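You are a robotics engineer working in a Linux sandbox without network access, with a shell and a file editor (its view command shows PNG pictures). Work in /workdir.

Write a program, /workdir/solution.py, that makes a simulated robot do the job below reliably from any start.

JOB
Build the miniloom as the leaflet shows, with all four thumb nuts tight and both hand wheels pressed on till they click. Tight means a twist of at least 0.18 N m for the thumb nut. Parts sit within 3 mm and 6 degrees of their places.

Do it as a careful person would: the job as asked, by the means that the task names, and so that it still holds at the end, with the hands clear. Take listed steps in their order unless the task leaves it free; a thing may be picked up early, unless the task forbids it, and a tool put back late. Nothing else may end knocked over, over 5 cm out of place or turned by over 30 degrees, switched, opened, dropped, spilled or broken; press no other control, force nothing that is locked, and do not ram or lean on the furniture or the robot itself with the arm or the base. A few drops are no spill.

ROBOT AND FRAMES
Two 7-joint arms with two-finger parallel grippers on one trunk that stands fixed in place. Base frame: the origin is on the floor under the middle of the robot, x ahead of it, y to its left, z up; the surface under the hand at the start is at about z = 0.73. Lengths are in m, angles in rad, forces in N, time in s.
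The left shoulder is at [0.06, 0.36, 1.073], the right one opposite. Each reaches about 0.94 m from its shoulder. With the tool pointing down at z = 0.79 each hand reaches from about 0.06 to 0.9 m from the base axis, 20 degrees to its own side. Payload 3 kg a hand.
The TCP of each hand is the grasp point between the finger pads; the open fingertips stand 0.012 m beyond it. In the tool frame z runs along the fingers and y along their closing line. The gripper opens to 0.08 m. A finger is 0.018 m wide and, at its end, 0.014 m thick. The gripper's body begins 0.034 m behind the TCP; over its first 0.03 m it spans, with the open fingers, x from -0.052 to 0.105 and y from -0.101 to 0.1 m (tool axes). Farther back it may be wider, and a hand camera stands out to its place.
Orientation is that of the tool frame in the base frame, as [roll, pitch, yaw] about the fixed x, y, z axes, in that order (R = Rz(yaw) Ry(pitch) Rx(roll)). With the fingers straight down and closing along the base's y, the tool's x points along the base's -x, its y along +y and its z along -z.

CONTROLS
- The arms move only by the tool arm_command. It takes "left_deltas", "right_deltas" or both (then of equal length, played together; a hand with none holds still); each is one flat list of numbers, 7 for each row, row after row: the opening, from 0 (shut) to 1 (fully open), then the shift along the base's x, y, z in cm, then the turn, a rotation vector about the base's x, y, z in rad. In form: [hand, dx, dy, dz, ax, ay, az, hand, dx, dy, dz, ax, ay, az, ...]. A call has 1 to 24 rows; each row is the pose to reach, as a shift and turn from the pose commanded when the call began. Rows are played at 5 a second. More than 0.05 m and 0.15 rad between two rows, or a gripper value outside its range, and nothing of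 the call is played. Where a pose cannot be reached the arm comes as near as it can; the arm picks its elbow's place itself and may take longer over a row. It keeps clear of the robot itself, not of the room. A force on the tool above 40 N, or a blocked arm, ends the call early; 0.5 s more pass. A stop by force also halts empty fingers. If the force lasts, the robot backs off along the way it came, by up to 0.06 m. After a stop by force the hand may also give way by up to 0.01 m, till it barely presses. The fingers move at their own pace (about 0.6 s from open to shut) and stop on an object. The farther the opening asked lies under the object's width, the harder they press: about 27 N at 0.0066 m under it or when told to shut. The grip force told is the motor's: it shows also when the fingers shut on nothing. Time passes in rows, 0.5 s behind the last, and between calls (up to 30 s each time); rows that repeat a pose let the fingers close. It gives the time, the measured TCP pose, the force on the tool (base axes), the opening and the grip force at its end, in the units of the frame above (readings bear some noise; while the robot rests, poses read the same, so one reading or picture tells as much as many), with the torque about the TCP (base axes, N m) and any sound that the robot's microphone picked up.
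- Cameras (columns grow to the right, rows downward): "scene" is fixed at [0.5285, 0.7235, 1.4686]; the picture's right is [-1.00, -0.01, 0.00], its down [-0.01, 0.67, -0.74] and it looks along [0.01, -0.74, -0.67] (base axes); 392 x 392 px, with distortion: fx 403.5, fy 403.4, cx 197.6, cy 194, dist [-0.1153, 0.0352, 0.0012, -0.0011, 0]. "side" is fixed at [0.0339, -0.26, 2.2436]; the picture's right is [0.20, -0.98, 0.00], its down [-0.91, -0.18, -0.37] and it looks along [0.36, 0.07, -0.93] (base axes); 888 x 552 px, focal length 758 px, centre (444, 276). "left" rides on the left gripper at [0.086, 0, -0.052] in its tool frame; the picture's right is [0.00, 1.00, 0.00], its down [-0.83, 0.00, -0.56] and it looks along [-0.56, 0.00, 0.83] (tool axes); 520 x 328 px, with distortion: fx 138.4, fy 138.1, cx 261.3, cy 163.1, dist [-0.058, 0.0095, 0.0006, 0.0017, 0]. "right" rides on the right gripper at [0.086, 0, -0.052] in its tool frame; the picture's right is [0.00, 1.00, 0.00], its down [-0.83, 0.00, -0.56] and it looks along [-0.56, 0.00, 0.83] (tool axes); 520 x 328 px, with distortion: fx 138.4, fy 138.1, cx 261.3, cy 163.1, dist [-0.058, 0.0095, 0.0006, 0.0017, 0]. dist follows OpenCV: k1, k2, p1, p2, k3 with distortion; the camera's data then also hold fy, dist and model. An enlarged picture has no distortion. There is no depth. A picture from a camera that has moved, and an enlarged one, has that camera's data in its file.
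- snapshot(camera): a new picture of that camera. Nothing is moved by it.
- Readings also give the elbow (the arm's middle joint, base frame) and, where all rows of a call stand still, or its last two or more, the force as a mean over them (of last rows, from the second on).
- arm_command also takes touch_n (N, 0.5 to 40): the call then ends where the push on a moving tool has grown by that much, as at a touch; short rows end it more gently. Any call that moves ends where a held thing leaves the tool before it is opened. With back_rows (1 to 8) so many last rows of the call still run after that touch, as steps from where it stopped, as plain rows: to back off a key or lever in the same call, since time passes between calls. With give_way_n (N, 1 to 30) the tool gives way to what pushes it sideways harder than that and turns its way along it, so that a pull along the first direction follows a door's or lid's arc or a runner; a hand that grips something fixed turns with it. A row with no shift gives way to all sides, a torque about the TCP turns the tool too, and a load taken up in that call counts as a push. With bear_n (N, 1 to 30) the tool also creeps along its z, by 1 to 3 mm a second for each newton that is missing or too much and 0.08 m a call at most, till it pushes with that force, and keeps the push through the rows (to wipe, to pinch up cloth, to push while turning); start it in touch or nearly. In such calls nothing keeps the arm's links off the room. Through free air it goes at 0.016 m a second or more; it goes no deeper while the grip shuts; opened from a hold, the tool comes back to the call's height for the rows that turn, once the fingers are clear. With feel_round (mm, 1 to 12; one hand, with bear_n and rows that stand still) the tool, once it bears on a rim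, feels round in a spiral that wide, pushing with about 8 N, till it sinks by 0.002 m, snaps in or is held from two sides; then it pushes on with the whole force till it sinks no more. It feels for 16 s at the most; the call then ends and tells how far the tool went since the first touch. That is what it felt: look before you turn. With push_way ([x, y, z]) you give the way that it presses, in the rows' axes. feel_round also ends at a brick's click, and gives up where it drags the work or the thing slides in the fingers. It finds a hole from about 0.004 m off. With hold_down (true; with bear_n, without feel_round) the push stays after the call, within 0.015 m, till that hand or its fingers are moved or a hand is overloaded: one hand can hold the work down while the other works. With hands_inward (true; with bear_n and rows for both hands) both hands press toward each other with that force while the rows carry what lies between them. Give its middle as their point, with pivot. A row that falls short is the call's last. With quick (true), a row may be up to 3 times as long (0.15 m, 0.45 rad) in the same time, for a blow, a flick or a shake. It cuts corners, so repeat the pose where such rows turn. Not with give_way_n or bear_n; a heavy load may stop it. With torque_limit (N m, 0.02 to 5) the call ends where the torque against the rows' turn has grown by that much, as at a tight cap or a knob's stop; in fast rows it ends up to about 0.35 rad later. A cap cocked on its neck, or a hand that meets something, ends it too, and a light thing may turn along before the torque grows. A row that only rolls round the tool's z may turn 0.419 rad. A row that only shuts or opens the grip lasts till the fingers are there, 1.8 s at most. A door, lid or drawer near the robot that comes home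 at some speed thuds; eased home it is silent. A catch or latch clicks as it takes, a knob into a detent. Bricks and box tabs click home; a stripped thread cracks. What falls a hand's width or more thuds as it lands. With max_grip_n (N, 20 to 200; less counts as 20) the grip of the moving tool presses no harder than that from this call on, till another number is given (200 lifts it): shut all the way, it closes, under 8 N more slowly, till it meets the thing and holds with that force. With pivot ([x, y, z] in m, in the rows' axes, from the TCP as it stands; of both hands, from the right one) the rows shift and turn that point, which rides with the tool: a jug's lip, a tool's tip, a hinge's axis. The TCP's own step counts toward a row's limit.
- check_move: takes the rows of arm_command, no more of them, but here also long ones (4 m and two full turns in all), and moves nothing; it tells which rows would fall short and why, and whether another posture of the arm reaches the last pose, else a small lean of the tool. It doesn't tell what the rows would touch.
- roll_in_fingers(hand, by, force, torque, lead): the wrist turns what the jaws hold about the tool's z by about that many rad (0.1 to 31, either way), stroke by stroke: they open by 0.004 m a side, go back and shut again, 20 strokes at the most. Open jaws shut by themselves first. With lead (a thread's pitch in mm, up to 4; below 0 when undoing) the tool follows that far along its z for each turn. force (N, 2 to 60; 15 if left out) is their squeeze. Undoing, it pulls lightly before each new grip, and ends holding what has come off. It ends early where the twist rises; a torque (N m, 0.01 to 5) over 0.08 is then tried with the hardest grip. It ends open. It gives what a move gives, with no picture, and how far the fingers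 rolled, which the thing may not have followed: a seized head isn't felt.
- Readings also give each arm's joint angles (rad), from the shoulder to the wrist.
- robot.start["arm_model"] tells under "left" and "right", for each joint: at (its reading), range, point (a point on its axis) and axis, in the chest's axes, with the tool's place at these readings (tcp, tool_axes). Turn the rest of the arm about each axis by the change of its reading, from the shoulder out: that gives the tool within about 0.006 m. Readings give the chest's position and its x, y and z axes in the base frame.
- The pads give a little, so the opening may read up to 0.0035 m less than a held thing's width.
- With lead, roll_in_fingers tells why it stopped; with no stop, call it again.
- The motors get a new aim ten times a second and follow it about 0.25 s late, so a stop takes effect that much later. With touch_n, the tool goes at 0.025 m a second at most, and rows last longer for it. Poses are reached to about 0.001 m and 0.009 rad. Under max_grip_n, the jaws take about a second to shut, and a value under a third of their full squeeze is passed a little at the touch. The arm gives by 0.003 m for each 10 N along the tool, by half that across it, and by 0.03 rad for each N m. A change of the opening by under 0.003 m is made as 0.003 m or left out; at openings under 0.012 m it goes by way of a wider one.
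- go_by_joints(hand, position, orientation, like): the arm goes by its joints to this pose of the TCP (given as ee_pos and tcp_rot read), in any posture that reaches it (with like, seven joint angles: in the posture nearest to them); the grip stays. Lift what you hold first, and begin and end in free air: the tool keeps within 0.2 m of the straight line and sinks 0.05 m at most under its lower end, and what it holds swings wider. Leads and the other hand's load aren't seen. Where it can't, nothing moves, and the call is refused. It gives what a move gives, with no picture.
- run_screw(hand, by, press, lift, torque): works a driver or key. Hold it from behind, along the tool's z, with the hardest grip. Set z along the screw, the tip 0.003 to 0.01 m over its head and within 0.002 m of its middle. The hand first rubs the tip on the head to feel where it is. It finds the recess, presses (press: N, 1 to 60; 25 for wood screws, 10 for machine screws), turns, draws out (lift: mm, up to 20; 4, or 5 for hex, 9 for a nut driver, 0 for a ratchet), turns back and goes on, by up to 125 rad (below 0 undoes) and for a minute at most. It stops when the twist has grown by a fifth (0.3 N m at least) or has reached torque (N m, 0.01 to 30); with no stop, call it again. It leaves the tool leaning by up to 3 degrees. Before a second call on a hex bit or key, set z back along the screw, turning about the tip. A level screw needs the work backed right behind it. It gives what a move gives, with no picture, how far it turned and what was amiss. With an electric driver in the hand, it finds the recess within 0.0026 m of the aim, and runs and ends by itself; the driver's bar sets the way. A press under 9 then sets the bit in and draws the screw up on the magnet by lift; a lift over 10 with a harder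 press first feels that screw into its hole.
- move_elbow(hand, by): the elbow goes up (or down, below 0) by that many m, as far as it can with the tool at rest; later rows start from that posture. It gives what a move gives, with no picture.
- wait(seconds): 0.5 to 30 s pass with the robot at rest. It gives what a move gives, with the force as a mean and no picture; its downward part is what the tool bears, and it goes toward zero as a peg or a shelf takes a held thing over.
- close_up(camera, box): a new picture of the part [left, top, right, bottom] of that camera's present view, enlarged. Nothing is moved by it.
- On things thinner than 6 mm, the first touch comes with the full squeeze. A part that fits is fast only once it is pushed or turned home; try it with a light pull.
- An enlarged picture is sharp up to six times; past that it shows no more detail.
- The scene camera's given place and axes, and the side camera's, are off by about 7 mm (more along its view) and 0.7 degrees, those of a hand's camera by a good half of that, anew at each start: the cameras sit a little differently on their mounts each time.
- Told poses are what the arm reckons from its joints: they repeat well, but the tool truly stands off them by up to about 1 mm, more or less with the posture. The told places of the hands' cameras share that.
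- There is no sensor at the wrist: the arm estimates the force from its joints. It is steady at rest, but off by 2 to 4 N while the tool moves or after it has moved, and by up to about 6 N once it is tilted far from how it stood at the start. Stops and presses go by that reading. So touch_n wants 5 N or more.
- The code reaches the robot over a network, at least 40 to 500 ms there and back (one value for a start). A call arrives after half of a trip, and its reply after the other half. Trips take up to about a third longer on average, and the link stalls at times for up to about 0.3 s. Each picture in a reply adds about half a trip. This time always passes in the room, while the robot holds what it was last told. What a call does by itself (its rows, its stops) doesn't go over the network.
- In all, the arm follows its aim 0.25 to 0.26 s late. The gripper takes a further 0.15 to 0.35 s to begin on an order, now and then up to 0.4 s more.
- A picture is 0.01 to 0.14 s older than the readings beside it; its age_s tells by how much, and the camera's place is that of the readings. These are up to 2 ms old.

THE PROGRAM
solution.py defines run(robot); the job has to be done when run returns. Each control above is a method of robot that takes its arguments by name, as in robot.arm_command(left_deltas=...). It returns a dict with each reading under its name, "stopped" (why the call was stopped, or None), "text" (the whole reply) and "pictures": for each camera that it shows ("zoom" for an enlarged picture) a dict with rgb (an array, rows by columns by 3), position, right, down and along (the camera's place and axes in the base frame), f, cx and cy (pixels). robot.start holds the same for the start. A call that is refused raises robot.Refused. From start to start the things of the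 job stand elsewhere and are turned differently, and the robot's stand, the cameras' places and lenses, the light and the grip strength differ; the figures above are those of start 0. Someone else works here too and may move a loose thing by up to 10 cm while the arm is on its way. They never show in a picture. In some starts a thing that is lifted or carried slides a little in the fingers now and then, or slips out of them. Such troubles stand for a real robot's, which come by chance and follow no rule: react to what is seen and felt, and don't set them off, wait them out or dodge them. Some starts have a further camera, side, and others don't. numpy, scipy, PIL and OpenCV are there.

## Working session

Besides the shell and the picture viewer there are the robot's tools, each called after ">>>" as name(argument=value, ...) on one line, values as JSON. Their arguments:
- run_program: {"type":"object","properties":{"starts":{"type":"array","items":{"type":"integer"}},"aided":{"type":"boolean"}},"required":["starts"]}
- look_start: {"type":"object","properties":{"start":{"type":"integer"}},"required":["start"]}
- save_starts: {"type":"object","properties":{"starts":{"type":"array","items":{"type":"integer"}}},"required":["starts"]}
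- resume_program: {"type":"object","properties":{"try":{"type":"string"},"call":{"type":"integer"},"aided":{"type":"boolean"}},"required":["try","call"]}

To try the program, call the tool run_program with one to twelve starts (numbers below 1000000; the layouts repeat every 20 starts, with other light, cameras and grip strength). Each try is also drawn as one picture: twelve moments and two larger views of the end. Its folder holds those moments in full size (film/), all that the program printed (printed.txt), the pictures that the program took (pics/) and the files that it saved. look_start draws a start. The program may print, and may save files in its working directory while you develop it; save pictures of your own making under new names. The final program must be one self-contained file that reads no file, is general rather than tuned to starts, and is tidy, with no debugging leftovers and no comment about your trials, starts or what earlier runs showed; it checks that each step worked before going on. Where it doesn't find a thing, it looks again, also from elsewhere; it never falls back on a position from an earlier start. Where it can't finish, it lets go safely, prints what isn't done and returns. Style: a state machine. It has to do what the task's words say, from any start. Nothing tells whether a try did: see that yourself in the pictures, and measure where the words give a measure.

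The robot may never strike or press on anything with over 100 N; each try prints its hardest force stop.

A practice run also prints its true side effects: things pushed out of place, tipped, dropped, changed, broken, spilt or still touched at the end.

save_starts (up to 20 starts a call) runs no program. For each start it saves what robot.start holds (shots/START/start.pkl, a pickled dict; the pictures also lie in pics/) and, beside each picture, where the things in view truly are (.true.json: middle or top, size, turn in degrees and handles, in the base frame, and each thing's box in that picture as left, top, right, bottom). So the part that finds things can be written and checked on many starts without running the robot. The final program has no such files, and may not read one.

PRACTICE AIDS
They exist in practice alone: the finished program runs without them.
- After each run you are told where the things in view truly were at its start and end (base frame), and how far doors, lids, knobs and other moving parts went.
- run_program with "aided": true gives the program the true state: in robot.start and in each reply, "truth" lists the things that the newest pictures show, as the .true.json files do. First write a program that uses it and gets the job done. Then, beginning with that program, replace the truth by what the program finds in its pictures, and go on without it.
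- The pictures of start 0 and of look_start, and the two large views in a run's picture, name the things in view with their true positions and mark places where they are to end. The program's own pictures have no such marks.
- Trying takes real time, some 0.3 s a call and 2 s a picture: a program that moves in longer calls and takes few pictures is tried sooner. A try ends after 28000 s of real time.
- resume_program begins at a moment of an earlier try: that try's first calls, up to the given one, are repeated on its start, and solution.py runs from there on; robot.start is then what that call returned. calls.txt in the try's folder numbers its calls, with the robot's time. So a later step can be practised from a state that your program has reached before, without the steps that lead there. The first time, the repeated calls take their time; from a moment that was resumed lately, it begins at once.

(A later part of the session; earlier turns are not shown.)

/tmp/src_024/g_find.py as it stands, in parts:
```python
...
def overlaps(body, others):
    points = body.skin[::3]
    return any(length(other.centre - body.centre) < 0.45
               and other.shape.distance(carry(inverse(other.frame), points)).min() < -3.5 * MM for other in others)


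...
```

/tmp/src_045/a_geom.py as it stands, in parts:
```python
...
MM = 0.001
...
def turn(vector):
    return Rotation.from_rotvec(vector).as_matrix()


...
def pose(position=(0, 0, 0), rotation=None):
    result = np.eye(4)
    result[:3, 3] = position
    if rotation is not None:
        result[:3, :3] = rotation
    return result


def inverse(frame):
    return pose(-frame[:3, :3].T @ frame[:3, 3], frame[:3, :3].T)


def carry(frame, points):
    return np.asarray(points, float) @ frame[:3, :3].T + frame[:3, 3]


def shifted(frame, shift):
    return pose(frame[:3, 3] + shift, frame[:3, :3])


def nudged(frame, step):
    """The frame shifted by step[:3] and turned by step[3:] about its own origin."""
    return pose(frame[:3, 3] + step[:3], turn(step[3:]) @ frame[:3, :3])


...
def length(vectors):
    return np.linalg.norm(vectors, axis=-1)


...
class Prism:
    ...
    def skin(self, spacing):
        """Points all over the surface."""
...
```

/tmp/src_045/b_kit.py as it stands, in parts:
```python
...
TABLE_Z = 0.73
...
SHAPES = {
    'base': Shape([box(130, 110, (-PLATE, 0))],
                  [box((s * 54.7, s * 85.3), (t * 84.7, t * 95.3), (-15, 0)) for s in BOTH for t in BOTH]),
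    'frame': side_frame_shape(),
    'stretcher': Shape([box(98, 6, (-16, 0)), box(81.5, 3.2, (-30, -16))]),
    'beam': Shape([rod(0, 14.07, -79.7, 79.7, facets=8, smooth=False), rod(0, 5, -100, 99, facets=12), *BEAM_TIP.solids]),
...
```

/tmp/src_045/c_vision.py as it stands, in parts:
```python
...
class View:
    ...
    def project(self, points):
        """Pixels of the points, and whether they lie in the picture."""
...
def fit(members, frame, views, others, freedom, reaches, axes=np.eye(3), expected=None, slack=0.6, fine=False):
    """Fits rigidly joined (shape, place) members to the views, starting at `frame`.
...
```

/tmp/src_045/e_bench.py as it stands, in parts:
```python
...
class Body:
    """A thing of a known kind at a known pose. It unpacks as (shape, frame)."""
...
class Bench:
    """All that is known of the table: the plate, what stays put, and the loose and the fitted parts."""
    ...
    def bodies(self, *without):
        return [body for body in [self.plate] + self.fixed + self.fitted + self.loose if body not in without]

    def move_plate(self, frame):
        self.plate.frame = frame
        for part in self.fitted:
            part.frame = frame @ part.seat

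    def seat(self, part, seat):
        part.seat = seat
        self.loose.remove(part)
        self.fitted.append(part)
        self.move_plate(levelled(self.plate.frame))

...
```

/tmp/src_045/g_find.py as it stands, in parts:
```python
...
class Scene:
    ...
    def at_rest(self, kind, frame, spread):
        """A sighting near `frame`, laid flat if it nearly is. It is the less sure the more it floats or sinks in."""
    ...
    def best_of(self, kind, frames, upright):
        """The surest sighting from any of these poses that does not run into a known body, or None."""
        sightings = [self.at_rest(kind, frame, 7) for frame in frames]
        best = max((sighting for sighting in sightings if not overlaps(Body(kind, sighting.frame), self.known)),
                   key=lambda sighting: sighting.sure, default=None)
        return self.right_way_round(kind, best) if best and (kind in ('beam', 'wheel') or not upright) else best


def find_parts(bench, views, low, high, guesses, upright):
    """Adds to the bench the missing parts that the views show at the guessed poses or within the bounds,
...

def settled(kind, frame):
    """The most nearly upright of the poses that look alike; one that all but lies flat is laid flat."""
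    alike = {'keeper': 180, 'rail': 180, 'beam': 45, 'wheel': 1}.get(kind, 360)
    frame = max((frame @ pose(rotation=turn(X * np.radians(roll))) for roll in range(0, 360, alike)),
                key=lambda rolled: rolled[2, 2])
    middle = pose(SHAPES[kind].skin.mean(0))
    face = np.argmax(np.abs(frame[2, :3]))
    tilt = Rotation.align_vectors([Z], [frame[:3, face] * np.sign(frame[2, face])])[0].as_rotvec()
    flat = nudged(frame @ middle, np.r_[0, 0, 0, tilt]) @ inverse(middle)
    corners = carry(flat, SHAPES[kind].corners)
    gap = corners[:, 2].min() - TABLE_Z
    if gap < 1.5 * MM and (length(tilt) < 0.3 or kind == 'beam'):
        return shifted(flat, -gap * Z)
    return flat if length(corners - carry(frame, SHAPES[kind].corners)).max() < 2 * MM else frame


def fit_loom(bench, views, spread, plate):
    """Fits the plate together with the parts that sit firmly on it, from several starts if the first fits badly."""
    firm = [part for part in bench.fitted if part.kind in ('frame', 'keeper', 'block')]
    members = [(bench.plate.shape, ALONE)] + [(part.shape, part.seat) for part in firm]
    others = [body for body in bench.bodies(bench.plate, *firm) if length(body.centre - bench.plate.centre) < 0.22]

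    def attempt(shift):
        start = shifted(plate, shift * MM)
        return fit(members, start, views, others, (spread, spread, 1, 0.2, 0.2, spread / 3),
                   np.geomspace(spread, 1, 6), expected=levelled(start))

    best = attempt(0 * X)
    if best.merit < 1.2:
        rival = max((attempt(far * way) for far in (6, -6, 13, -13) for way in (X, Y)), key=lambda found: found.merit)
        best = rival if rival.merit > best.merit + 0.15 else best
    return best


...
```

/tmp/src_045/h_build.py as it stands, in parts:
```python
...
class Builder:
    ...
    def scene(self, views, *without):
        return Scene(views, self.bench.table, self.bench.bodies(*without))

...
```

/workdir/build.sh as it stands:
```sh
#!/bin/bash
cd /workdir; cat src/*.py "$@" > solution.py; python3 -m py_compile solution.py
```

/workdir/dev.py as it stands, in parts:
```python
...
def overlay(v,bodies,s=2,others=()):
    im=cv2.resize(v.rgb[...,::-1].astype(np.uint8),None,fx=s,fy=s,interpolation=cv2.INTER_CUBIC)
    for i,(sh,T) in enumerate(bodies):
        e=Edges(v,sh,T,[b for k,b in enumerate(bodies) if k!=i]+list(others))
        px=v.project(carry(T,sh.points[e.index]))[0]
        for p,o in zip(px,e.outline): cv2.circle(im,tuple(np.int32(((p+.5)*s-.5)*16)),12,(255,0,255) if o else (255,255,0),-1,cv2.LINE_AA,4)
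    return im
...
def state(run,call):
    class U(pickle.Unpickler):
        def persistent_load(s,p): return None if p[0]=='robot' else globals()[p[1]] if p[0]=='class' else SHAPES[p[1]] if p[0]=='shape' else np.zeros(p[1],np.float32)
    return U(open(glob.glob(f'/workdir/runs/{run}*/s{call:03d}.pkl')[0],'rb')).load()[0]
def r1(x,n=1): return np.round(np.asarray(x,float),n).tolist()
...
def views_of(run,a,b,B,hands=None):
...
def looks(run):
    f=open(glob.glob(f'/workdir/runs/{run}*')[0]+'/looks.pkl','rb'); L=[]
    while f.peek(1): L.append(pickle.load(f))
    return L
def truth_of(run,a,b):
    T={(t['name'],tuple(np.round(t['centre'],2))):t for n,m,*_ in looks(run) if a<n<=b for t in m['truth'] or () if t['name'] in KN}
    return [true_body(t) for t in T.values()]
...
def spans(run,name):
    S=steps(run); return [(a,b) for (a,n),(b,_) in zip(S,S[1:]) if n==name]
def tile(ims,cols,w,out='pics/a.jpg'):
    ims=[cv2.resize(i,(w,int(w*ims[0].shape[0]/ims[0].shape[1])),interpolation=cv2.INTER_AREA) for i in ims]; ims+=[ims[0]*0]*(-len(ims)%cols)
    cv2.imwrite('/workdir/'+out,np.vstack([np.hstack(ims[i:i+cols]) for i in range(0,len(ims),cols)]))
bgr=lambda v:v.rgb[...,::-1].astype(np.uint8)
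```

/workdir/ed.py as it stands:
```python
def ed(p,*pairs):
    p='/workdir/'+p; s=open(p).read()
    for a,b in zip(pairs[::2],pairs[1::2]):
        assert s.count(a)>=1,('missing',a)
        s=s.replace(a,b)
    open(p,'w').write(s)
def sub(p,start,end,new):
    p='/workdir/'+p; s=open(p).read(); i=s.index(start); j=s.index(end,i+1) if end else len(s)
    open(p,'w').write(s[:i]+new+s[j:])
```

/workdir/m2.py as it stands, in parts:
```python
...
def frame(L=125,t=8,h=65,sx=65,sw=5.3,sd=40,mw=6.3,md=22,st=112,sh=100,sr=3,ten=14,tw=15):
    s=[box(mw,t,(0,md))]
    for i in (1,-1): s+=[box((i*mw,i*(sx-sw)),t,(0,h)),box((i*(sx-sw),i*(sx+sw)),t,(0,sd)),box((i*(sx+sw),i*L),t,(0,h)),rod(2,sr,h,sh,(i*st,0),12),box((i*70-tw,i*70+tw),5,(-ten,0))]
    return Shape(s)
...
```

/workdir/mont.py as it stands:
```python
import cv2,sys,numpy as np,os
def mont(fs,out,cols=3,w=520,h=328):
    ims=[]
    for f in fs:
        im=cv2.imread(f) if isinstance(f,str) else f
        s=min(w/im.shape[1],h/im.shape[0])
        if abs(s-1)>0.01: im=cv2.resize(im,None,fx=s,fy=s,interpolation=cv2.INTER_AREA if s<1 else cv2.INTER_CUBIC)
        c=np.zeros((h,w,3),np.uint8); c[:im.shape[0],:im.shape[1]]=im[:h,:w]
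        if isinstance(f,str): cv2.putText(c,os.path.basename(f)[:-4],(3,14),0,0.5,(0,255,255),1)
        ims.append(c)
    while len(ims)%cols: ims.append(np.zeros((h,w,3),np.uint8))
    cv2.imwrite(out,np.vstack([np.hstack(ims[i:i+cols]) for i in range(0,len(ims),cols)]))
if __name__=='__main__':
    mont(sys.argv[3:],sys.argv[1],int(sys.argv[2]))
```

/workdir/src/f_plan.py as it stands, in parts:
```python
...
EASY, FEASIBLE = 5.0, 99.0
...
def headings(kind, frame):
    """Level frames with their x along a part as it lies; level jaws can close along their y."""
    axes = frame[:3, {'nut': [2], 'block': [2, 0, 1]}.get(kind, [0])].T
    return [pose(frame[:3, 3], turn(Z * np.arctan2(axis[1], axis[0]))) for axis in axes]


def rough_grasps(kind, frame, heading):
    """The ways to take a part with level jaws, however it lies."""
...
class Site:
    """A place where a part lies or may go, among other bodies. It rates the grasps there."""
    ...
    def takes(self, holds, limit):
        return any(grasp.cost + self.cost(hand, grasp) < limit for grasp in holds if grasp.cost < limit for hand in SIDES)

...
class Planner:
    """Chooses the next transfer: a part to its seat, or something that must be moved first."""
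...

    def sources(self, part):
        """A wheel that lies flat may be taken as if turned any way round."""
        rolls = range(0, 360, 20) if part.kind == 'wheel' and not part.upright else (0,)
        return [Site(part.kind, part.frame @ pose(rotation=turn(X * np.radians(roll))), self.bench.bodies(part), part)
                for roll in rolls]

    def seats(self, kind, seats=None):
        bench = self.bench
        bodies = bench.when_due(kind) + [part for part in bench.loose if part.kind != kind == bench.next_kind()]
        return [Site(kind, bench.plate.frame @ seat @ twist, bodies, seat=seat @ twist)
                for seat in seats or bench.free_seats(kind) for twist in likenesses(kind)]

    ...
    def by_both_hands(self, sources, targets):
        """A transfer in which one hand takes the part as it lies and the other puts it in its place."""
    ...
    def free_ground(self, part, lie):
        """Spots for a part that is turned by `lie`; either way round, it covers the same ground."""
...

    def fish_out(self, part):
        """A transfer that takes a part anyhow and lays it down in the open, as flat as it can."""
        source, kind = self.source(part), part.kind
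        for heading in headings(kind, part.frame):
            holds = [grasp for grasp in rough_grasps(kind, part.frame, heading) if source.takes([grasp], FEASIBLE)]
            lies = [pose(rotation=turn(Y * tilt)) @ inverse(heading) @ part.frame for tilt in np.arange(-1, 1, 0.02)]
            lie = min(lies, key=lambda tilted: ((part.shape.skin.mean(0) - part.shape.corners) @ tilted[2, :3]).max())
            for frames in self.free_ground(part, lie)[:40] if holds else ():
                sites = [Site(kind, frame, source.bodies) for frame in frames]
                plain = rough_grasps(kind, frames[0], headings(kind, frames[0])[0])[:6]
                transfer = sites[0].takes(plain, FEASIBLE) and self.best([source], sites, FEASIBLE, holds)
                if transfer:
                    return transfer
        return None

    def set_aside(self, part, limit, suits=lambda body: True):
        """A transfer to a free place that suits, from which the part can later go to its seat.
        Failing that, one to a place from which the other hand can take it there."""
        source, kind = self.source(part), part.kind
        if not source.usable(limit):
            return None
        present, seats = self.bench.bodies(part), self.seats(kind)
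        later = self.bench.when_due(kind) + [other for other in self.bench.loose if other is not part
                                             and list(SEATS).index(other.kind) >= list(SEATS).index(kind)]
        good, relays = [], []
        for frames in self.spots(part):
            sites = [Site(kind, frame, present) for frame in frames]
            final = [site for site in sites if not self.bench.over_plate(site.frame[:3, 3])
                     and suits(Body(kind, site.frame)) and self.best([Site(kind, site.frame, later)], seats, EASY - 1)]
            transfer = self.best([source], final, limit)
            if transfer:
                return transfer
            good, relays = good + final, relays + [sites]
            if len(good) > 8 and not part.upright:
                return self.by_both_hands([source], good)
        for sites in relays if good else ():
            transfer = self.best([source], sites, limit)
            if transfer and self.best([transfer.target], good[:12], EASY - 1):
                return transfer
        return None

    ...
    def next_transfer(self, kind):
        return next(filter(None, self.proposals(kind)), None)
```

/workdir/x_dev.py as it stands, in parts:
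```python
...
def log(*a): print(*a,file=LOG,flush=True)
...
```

```bash
cd /workdir && python3 t_why.py 046_start511:176 046_start511:198; sed -n 610,630p runs/046_start511/log.txt | cut -c1-120; grep -n -A3 "'stretcher': Shape\|'wheel': Shape" src/b_kit.py; python3 - <<'E'
from dev import *
B=state('046_start511',176)
V=views_of('046_start511',164,200,B)
tile([bgr(v) for v in V[:6]],3,600)
E
```

```text
046_start511:176 stretcher barred 0
 part [169.0, 413.0, -5.0] [[1.0, -0.01, 0.0], [0.01, 0.39, -0.92], [0.01, 0.92, 0.39]] False
    ('left', 31, ()) 106 6.0
    ('left', 31, ('beam',)) 88 -2.6
    ('left', 19, ()) 14 6.0
    ('left', 31, ('stretcher rest', 'beam')) 5 -6.4
    ('left', 19, ('tray',)) 2 -0.5
    ('left', 19, ('stretcher rest', 'tray', 'beam')) 2 -4.0
    ('left', 18, ()) 16 6.0
 -> ('left', 'stretcher', np.float64(4.2), False, False) 1.1
046_start511:198 stretcher barred 0
 part [178.0, 413.0, -5.0] [[1.0, -0.0, 0.0], [0.0, 0.37, -0.93], [0.0, 0.93, 0.37]] False
    ('left', 31, ()) 108 6.0
    ('left', 31, ('beam',)) 71 -0.1
    ('left', 19, ()) 16 6.0
    ('left', 31, ('stretcher rest', 'beam')) 5 -5.3
    ('left', 19, ('stretcher rest', 'beam')) 2 -3.7
    ('left', 18, ()) 14 6.0
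 -> ('left', 'stretcher', np.float64(5.2), False, False) 1.1
   loom [0.86, 0.84] 429 [-4.4, 2.2, -1.9, 2.1, -0.3, -6.5]
931 t1758 r2108 unbend 
931 t1758 r2108 plan 
931 t1758 r2110 plan 
931 t1758 r2110 search 
   MISSING [] 0
940 t1776 r2121 plan 
940 t1776 r2123 plan 
940 t1776 r2123 search 
   MISSING [] 0
949 t1794 r2135 plan 
949 t1794 r2138 plan 
949 t1794 r2138 search 
   MISSING [] 0
958 t1813 r2151 plan 
958 t1813 r2153 plan 
958 t1813 r2153 search 
   MISSING [] 0
967 t1831 r2167 plan 
967 t1831 r2168 approach == left wheel mid -0 pitch 30 cost 4.0 from [130.0, 229.0, -13.0] to [108.0, 278.0, -13.0] ASID
971 t1841 r2174 inspect  q [0.3, 1.0, -0.0, 1.2, 0.0, 0.9, 0.6]
30:    'stretcher': Shape([box(98, 6, (-16, 0)), box(81.5, 3.2, (-30, -16))]),
31-    'beam': Shape([rod(0, 14.07, -79.7, 79.7, facets=8, smooth=False), rod(0, 5, -100, 99, facets=12), *BEAM_TIP.solids]),
32-    'keeper': Shape([box(125, 8, 5)], [rod(2, 3.6, -5, 5, (s * 108, 0), 16) for s in BOTH] + [box(10.4, 4.4, 5)]),
33-    'rail': Shape([box(105, 12, 6)], [rod(2, 3.8, -6, 6, (s * 90, 0), 16) for s in BOTH]),
--
35:    'wheel': Shape([rod(0, 21, -7, 7, facets=32), rod(0, 12.4, 7, 13)]),
36-    'block': Shape([box((s * 4.6, s * 18), 8, (0, 52)) for s in BOTH] + [box(4.6, 8, (0, 38)), box(10, 4, (-9, 0))]),
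37-    'heddle': Shape([box(102, 4, (-18, 0)), box(79, 1, (-70, -18)), box(81, 4, (-82, -70))]),
38-    'frame rest': Shape([box(99.5, 15.3, (0, 17))], [box((s * 54.7, s * 85.3), 5.3, (2, 17)) for s in BOTH]),
```

View /workdir/pics/a.jpg

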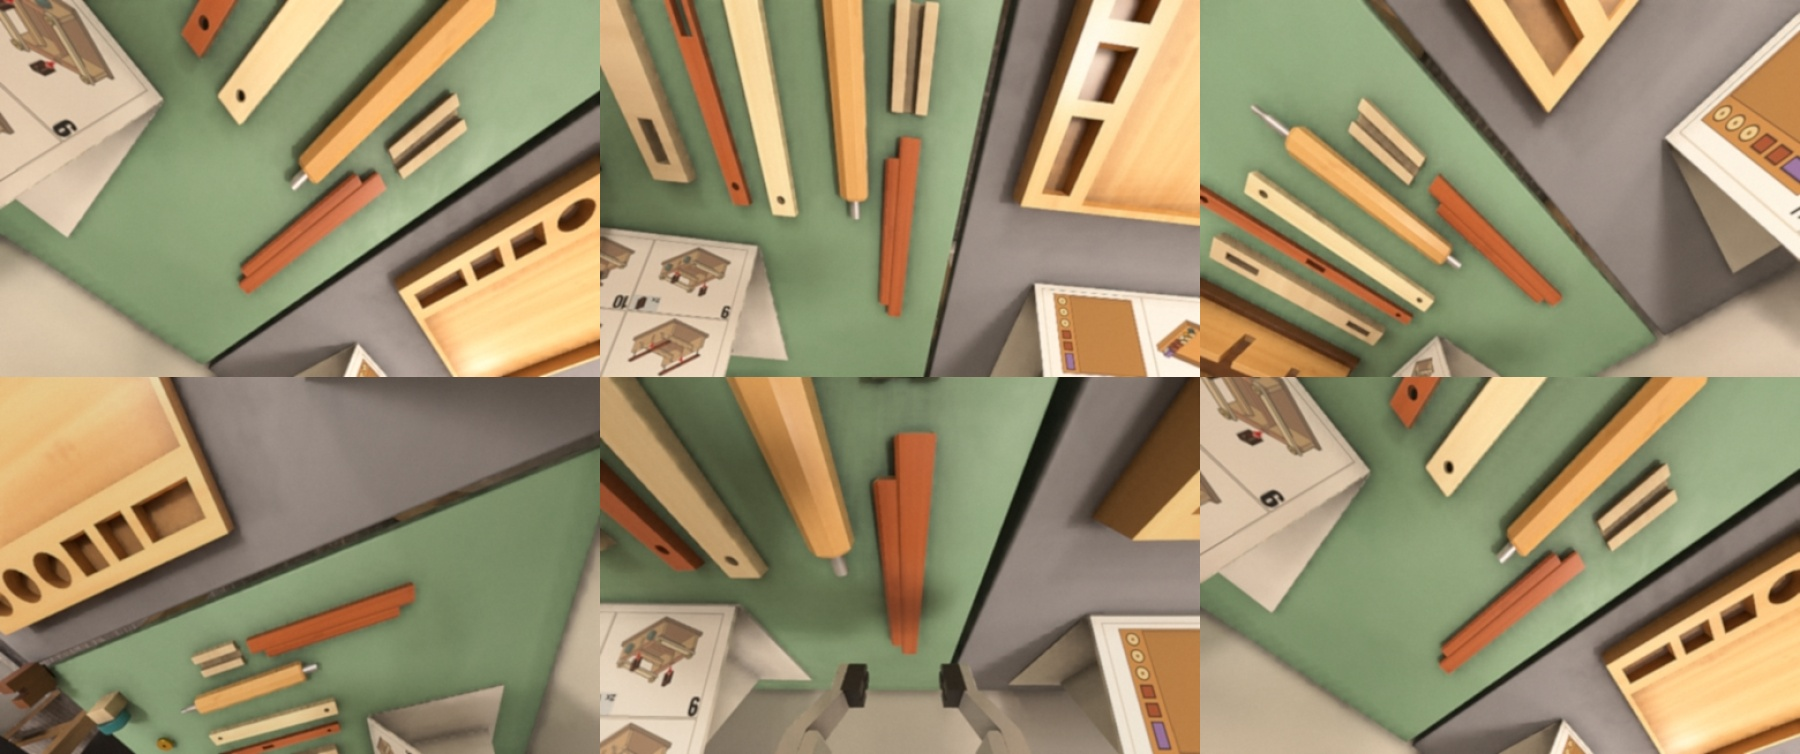

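```bash
cd /workdir && cat > /tmp/s1.py <<'E'
from dev import *
run='046_start511'
for n,m,*_ in looks(run):
    if 120<n<300:
        t=[t for t in m['truth'] or () if t['name']=='stretcher']
        if t and n in(124,126,128,170,172,194,196,290,292): print(n,t[0])
B=state(run,176); p=[p for p in B.bench.loose if p.kind=='stretcher'][0]
V=views_of(run,164,176,B); S=B.scene(V,p)
mid=pose(p.shape.skin.mean(0))
ims=[]
for roll in (0,-11,-23,11,23):
    f=p.frame@mid@pose(rotation=turn(X*np.radians(roll)))@inverse(mid); f=shifted(f,Z*(TABLE_Z-carry(f,p.shape.corners)[:,2].min()))
    if abs(f[2,2])<.06: f=settled('stretcher',f)
    s=S.at_rest('stretcher',f,5); print(roll,r1(f[2,:3],2),'->',r1([s.sure,s.fit.quality,s.fit.weakest,s.support],2),r1(s.frame[:3,3]*1e3),r1(s.frame[2,:3],2))
    if roll==0 or abs(f[2,2])<.06:
        for v in V:
            im=overlay(v,[(p.shape,s.frame)],1); px=v.project(p.corners)[0]; c=np.int32(px.mean(0)); ims.append(cv2.getRectSubPix(im,(450,450),tuple(map(float,c))))
tile(ims,4,450)
E
python3 /tmp/s1.py
```

```text
194 {'name': 'stretcher', 'centre': [0.834, 0.314, 0.736], 'size': [0.196, 0.012, 0.03], 'yaw': 180.0, 'tilt': 90, 'foot_top_z': [0.73, 0.742]}
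196 {'name': 'stretcher', 'centre': [0.834, 0.314, 0.736], 'size': [0.196, 0.012, 0.03], 'yaw': 180.0, 'tilt': 90, 'foot_top_z': [0.73, 0.742]}
0 [0.0, -0.92, 0.39] -> [0.8, 0.78, 0.66, 0.96] [823.8, 327.5, 744.9] [0.0, -0.92, 0.39]
-11 [0.0, -0.98, 0.2] -> [0.86, 0.83, 0.81, 0.96] [823.7, 329.0, 736.0] [0.0, -1.0, 0.0]
-23 [0.0, -1.0, 0.0] -> [0.86, 0.83, 0.81, 0.96] [823.7, 329.0, 736.0] [0.0, -1.0, 0.0]
11 [0.0, -0.83, 0.56] -> [0.79, 0.78, 0.65, 0.96] [823.8, 327.5, 745.0] [0.0, -0.92, 0.39]
23 [0.0, -0.7, 0.72] -> [0.78, 0.77, 0.64, 0.96] [823.7, 327.4, 745.2] [0.0, -0.92, 0.4]
```

View /workdir/pics/a.jpg

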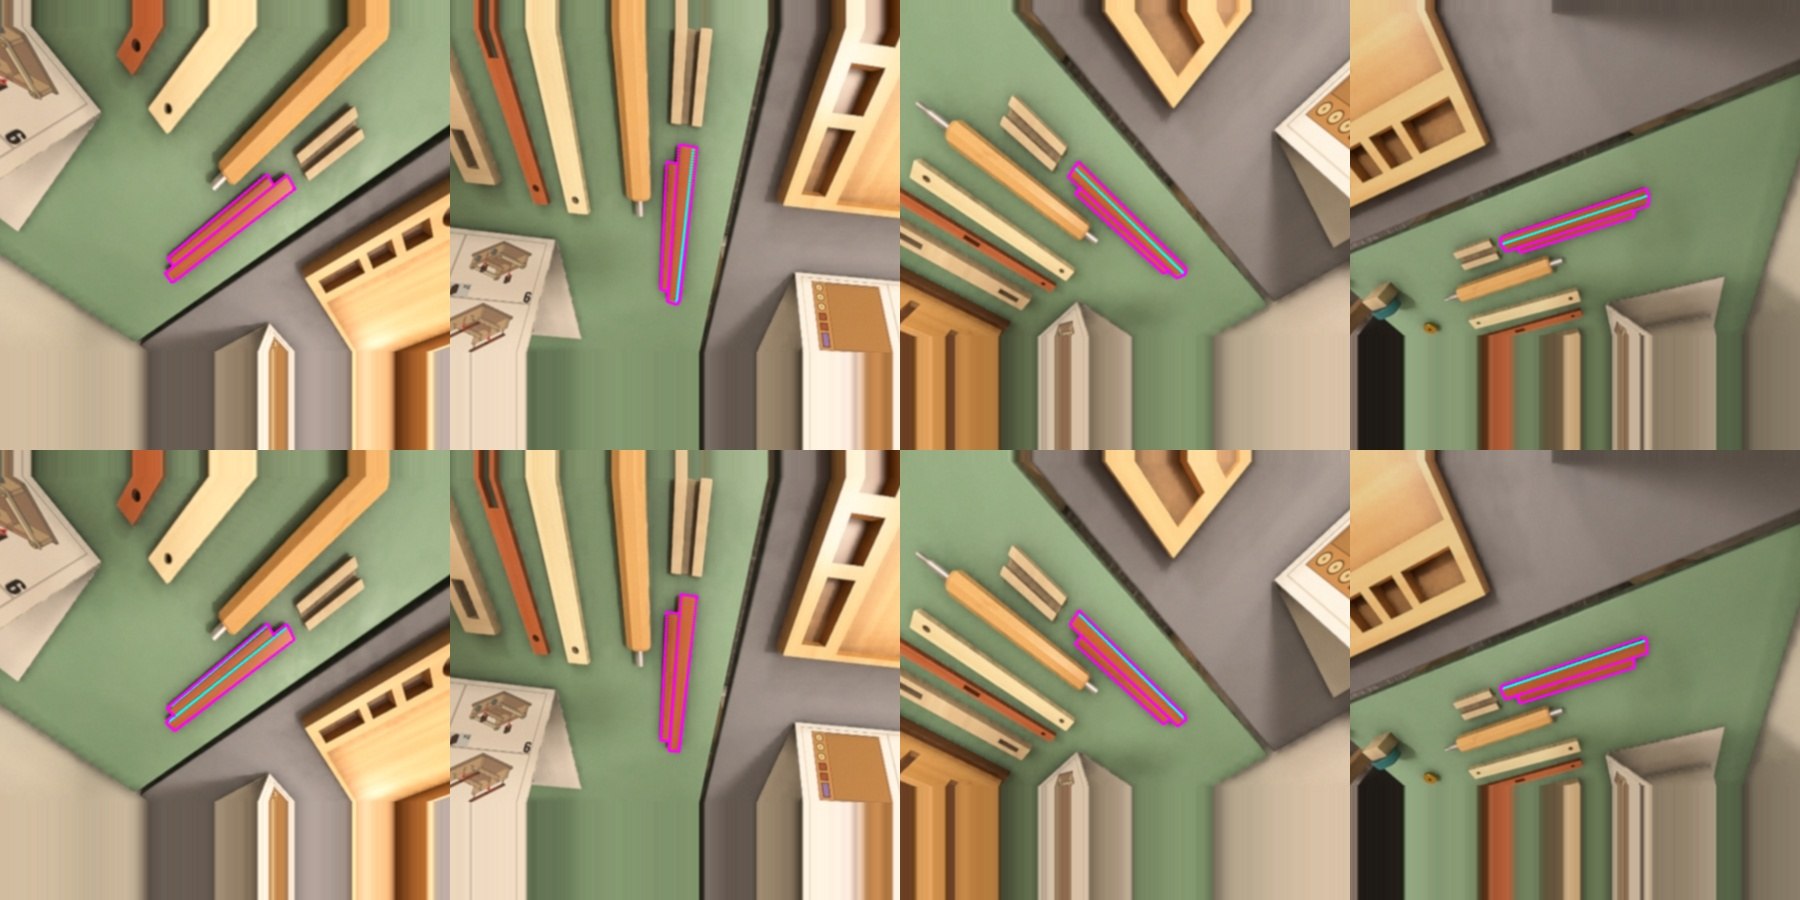

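```bash
cd /workdir && cp -r src /tmp/src_046 && python3 - <<'E'
from ed import *
ed('src/f_plan.py',
'''    return [pose(frame[:3, 3], turn(Z * np.arctan2(axis[1], axis[0]))) for axis in axes]
''','''    any_way = kind in ('nut', 'wheel') and abs(axes[0, 2]) > 0.99
    yaws = np.radians(range(0, 180, 20)) if any_way else np.arctan2(axes[:, 1], axes[:, 0])
    return [pose(frame[:3, 3], turn(Z * yaw)) for yaw in yaws]
''')
ed('src/g_find.py',
'''        sightings = [self.at_rest(kind, frame, 7) for frame in frames]
        best = max((sighting for sighting in sightings if not overlaps(Body(kind, sighting.frame), self.known)),
                   key=lambda sighting: sighting.sure, default=None)
''','''        def surest(sightings):
            return max((sighting for sighting in sightings if not overlaps(Body(kind, sighting.frame), self.known)),
                       key=lambda sighting: sighting.sure, default=None)

        best = surest(self.at_rest(kind, frame, 7) for frame in frames)
        if best and np.abs(best.frame[2, :3]).max() < 0.999:
            flat, _, gap = laid_level(kind, best.frame)
            best = surest([best, self.at_rest(kind, shifted(flat, -gap * Z), 5)])
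''',
'''def settled(kind, frame):
''','''def laid_level(kind, frame):
    """The pose tilted about the part's middle till a face is level, the angle of that tilt, and the gap to the table."""
    middle = pose(SHAPES[kind].skin.mean(0))
    face = np.argmax(np.abs(frame[2, :3]))
    tilt = Rotation.align_vectors([Z], [frame[:3, face] * np.sign(frame[2, face])])[0].as_rotvec()
    flat = nudged(frame @ middle, np.r_[0, 0, 0, tilt]) @ inverse(middle)
    return flat, length(tilt), carry(flat, SHAPES[kind].corners)[:, 2].min() - TABLE_Z


def settled(kind, frame):
''')
sub('src/g_find.py','''    middle = pose(SHAPES[kind].skin.mean(0))
    face = np.argmax(np.abs(frame[2, :3]))
    tilt = Rotation.align_vectors([Z], [frame[:3, face] * np.sign(frame[2, face])])[0].as_rotvec()
    flat = nudged(frame @ middle, np.r_[0, 0, 0, tilt]) @ inverse(middle)
    corners =''','\n\ndef fit_loom','''    (flat, tilt, gap), corners = laid_level(kind, frame), SHAPES[kind].corners
    if gap < 1.5 * MM and (tilt < 0.3 or kind == 'beam'):
        return shifted(flat, -gap * Z)
    return flat if length(carry(flat, corners) - carry(frame, corners)).max() < 2 * MM else frame
''')
E
grep -n -A22 "^def laid_level" src/g_find.py
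cat > t_reg.py <<'E'
from dev import *
for run in sys.argv[1:]:
    for a,b in spans(run,'search'):
        B=state(run,a); old=state(run,b); bench=B.bench; n=len(bench.loose); V=views_of(run,a,b,B)
        if len(V)<4: continue
        bench.move_plate(old.bench.plate.frame)
        c=B.leads[0]
        for up in (False,True): find_parts(bench,V,c[:2]-.28,c[:2]+.28,B.guesses+bench.rests,up)
        d=lambda ps:[(p.kind,r1(p.skin.mean(0)*1e3,0),r1(p.frame[2,:3],2)) for p in ps]
        new,was=bench.loose[n:],old.bench.loose[n:]
        same=len(new)==len(was) and all(length(p.skin.mean(0)-q.skin.mean(0))<.002 and length(np.abs(p.frame[2,:3])-np.abs(q.frame[2,:3]))<.06 for p,q in zip(new,was))
        T=[(t.t['tilt'],t.t['centre']) for t in truth_of(run,a,b) if any(t.kind==p.kind and length(np.array(t.t['centre'])-p.skin.mean(0))<.04 for p in new)]
        print(run[-3:],a,'same' if same else 'DIFF '+str(d(was)),d(new),T,flush=True)
E
./par.sh t_reg.py $(ls runs | grep ^046) 2>&1 | sed 's/\.0\b//g' | cut -c1-200
```

```text
269:def laid_level(kind, frame):
270-    """The pose tilted about the part's middle till a face is level, the angle of that tilt, and the gap to the table."""
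271-    middle = pose(SHAPES[kind].skin.mean(0))
272-    face = np.argmax(np.abs(frame[2, :3]))
273-    tilt = Rotation.align_vectors([Z], [frame[:3, face] * np.sign(frame[2, face])])[0].as_rotvec()
274-    flat = nudged(frame @ middle, np.r_[0, 0, 0, tilt]) @ inverse(middle)
275-    return flat, length(tilt), carry(flat, SHAPES[kind].corners)[:, 2].min() - TABLE_Z
276-
277-
278-def settled(kind, frame):
279-    """The most nearly upright of the poses that look alike; one that all but lies flat is laid flat."""
280-    alike = {'keeper': 180, 'rail': 180, 'beam': 45, 'wheel': 1}.get(kind, 360)
281-    frame = max((frame @ pose(rotation=turn(X * np.radians(roll))) for roll in range(0, 360, alike)),
282-                key=lambda rolled: rolled[2, 2])
283-    (flat, tilt, gap), corners = laid_level(kind, frame), SHAPES[kind].corners
284-    if gap < 1.5 * MM and (tilt < 0.3 or kind == 'beam'):
285-        return shifted(flat, -gap * Z)
286-    return flat if length(carry(flat, corners) - carry(frame, corners)).max() < 2 * MM else frame
287-
288-
289-def fit_loom(bench, views, spread, plate):
290-    """Fits the plate together with the parts that sit firmly on it, from several starts if the first fits badly."""
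291-    firm = [part for part in bench.fitted if part.kind in ('frame', 'keeper', 'block')]
500 85 same [('frame', [681, 45, 778], [0, 0, 1])] [(0, [0.68, 0.044, 0.79])]
500 311 same [('nut', [537, -267, 736], [0, 0, 1])] []
500 333 same [('nut', [499, -610, 736], [0, 0, 1])] [(0, [0.499, -0.611, 0.736])]
500 357 same [('nut', [525, -407, 736], [0, -0, 1])] [(0, [0.524, -0.407, 0.736])]
500 761 same [('wheel', [538, -391, 740], [1, 0, 0])] []
500 905 same [] []
500 914 same [] []
500 923 same [('heddle', [783, -546, 774], [0.01, -0.23, 0.97])] [(14, [0.782, -0.546, 0.772])]
501 141 same [('beam', [681, 305, 743], [-0, -0, 1])] [(90, [0.68, 0.305, 0.743])]
501 404 same [('nut', [496, -579, 736], [0, -0, 1])] [(0, [0.496, -0.579, 0.736])]
501 427 same [('nut', [494, -579, 736], [0, -0, 1])] [(0, [0.495, -0.58, 0.736])]
501 842 same [('block', [502, -306, 760], [0, -0, 1])] [(0, [0.503, -0.307, 0.76])]
502 174 same [('beam', [551, -397, 743], [-0, 0, 1])] [(90, [0.548, -0.397, 0.743])]
502 188 same [('keeper', [442, -353, 735], [-0, -0, 1])] [(0, [0.441, -0.353, 0.735])]
502 282 same [('rail', [477, -379, 736], [-0, 0, 1])] [(180, [0.477, -0.379, 0.736])]
502 628 same [('nut', [312, -97, 736], [-0, 0, 1])] [(0, [0.311, -0.098, 0.736])]
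504 837 same [('heddle', [616, -227, 749], [0.01, -0.99, 0.12])] [(83, [0.616, -0.229, 0.748])]
505 240 same [('rail', [608, -235, 753], [0.05, -0.17, 0.98])] [(6, [0.607, -0.235, 0.753])]
505 481 same [('nut', [470, -219, 736], [0, -0, 1])] []
505 795 same [('heddle', [707, -410, 774], [-0, -0, 1])] [(0, [0.707, -0.409, 0.771])]
506 137 same [('beam', [628, 308, 743], [0, -0, 1])] [(90, [0.625, 0.309, 0.743])]
506 760 same [('block', [445, -304, 738], [0, -1, -0])] [(90, [0.446, -0.303, 0.738])]
506 840 same [('heddle', [576, -439, 775], [-0, -0, 1])] [(0, [0.577, -0.439, 0.773])]
508 73 same [('frame', [556, -135, 795], [0, -0, 1])] [(0, [0.555, -0.135, 0.807])]
508 198 same [('beam', [766, -435, 743], [0, -0, 1])] [(90, [0.765, -0.438, 0.743])]
508 244 DIFF [] [('keeper', [555, 6, 821], [-0, -0, 1])] [(0, [0.555, 0.005, 0.821])]
508 336 same [('nut', [436, -488, 736], [0, 0, 1])] []
508 885 same [('heddle', [608, -488, 775], [0, 0, 1])] [(0, [0.608, -0.488, 0.773])]
509 280 same [('nut', [378, -534, 736], [-0, -0, 1])] [(0, [0.379, -0.534, 0.736])]
509 480 same [('nut', [478, -224, 737], [-0.1, 0.29, 0.95])] []
509 571 same [('nut', [477, -224, 736], [-0, -0, 1])] []
509 831 same [('heddle', [647, -479, 774], [-0.02, -0.22, 0.98])] [(14, [0.647, -0.48, 0.772])]
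510 741 same [('heddle', [583, -420, 772], [0, 0, 1])] [(14, [0.583, -0.43, 0.773])]
511 121 DIFF [] [('stretcher', [600, 373, 736], [0, 1, -0])] [(90, [0.615, 0.38, 0.736])]
511 167 DIFF [('stretcher', [823, 315, 740], [0, -0.92, 0.39])] [('stretcher', [823, 315, 736], [0, -1, 0])] [(90, [0.824, 0.314, 0.736])]
511 190 DIFF [('stretcher', [833, 315, 741], [0, -0.93, 0.37])] [('stretcher', [833, 315, 736], [0, -1, 0])] [(90, [0.834, 0.314, 0.736])]
511 212 DIFF [('stretcher', [834, 315, 740], [0, -0.94, 0.34])] [('stretcher', [834, 315, 736], [0, -1, 0])] [(90, [0.834, 0.314, 0.736])]
511 236 DIFF [('stretcher', [834, 315, 739], [-0, 0.92, 0.38])] [('stretcher', [833, 315, 736], [0, -1, 0])] [(90, [0.834, 0.314, 0.736])]
511 261 DIFF [('stretcher', [853, 345, 740], [-0, 0.92, 0.39])] [('stretcher', [853, 345, 736], [-0, 1, 0])] [(90, [0.853, 0.344, 0.736])]
511 283 same [('stretcher', [930, 312, 736], [-0, -1, -0])] [(90, [0.93, 0.31, 0.736])]
511 476 same [('rail', [765, 132, 749], [0.09, -0.24, 0.97])] [(164, [0.765, 0.132, 0.749])]
511 883 same [('wheel', [786, 144, 740], [1, -0, -0])] [(0, [0.785, 0.144, 0.74])]
511 931 DIFF [] [('wheel', [785, 144, 740], [1, -0, -0])] [(0, [0.785, 0.144, 0.74])]
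511 940 DIFF [] [('wheel', [785, 144, 740], [1, -0, -0])] [(0, [0.785, 0.144, 0.74])]
511 949 DIFF [] [('wheel', [785, 144, 740], [1, -0, -0])] [(0, [0.785, 0.144, 0.74])]
511 958 same [('wheel', [785, 144, 740], [1, -0, -0])] [(0, [0.785, 0.144, 0.74])]
513 259 same [('rail', [634, -385, 736], [-0, 0, 1])] [(0, [0.634, -0.386, 0.736])]
513 299 same [('rail', [579, -306, 736], [-0, -0, 1])] [(0, [0.579, -0.307, 0.736])]
513 699 same [('wheel', [400, -450, 751], [0, 0, 1])] []
513 844 same [('heddle', [672, -438, 774], [0, 0, 1])] [(1, [0.672, -0.438, 0.772])]
515 75 same [('frame', [454, 117, 758], [0, 1, 0])] [(90, [0.454, 0.129, 0.758])]
515 153 same [('stretcher', [492, 337, 736], [0, -1, 0])] [(90, [0.493, 0.335, 0.736])]
515 178 same [('stretcher', [672, 321, 736], [0, -1, 0])] [(90, [0.672, 0.322, 0.736])]
515 198 same [('stretcher', [673, 324, 736], [0, -1, 0])] [(90, [0.673, 0.325, 0.736])]
515 421 same [('nut', [306, -251, 736], [0, 0, 1])] []
515 976 same [('heddle', [515, -387, 748], [-0, 1, -0])] [(90, [0.516, -0.387, 0.748])]
```

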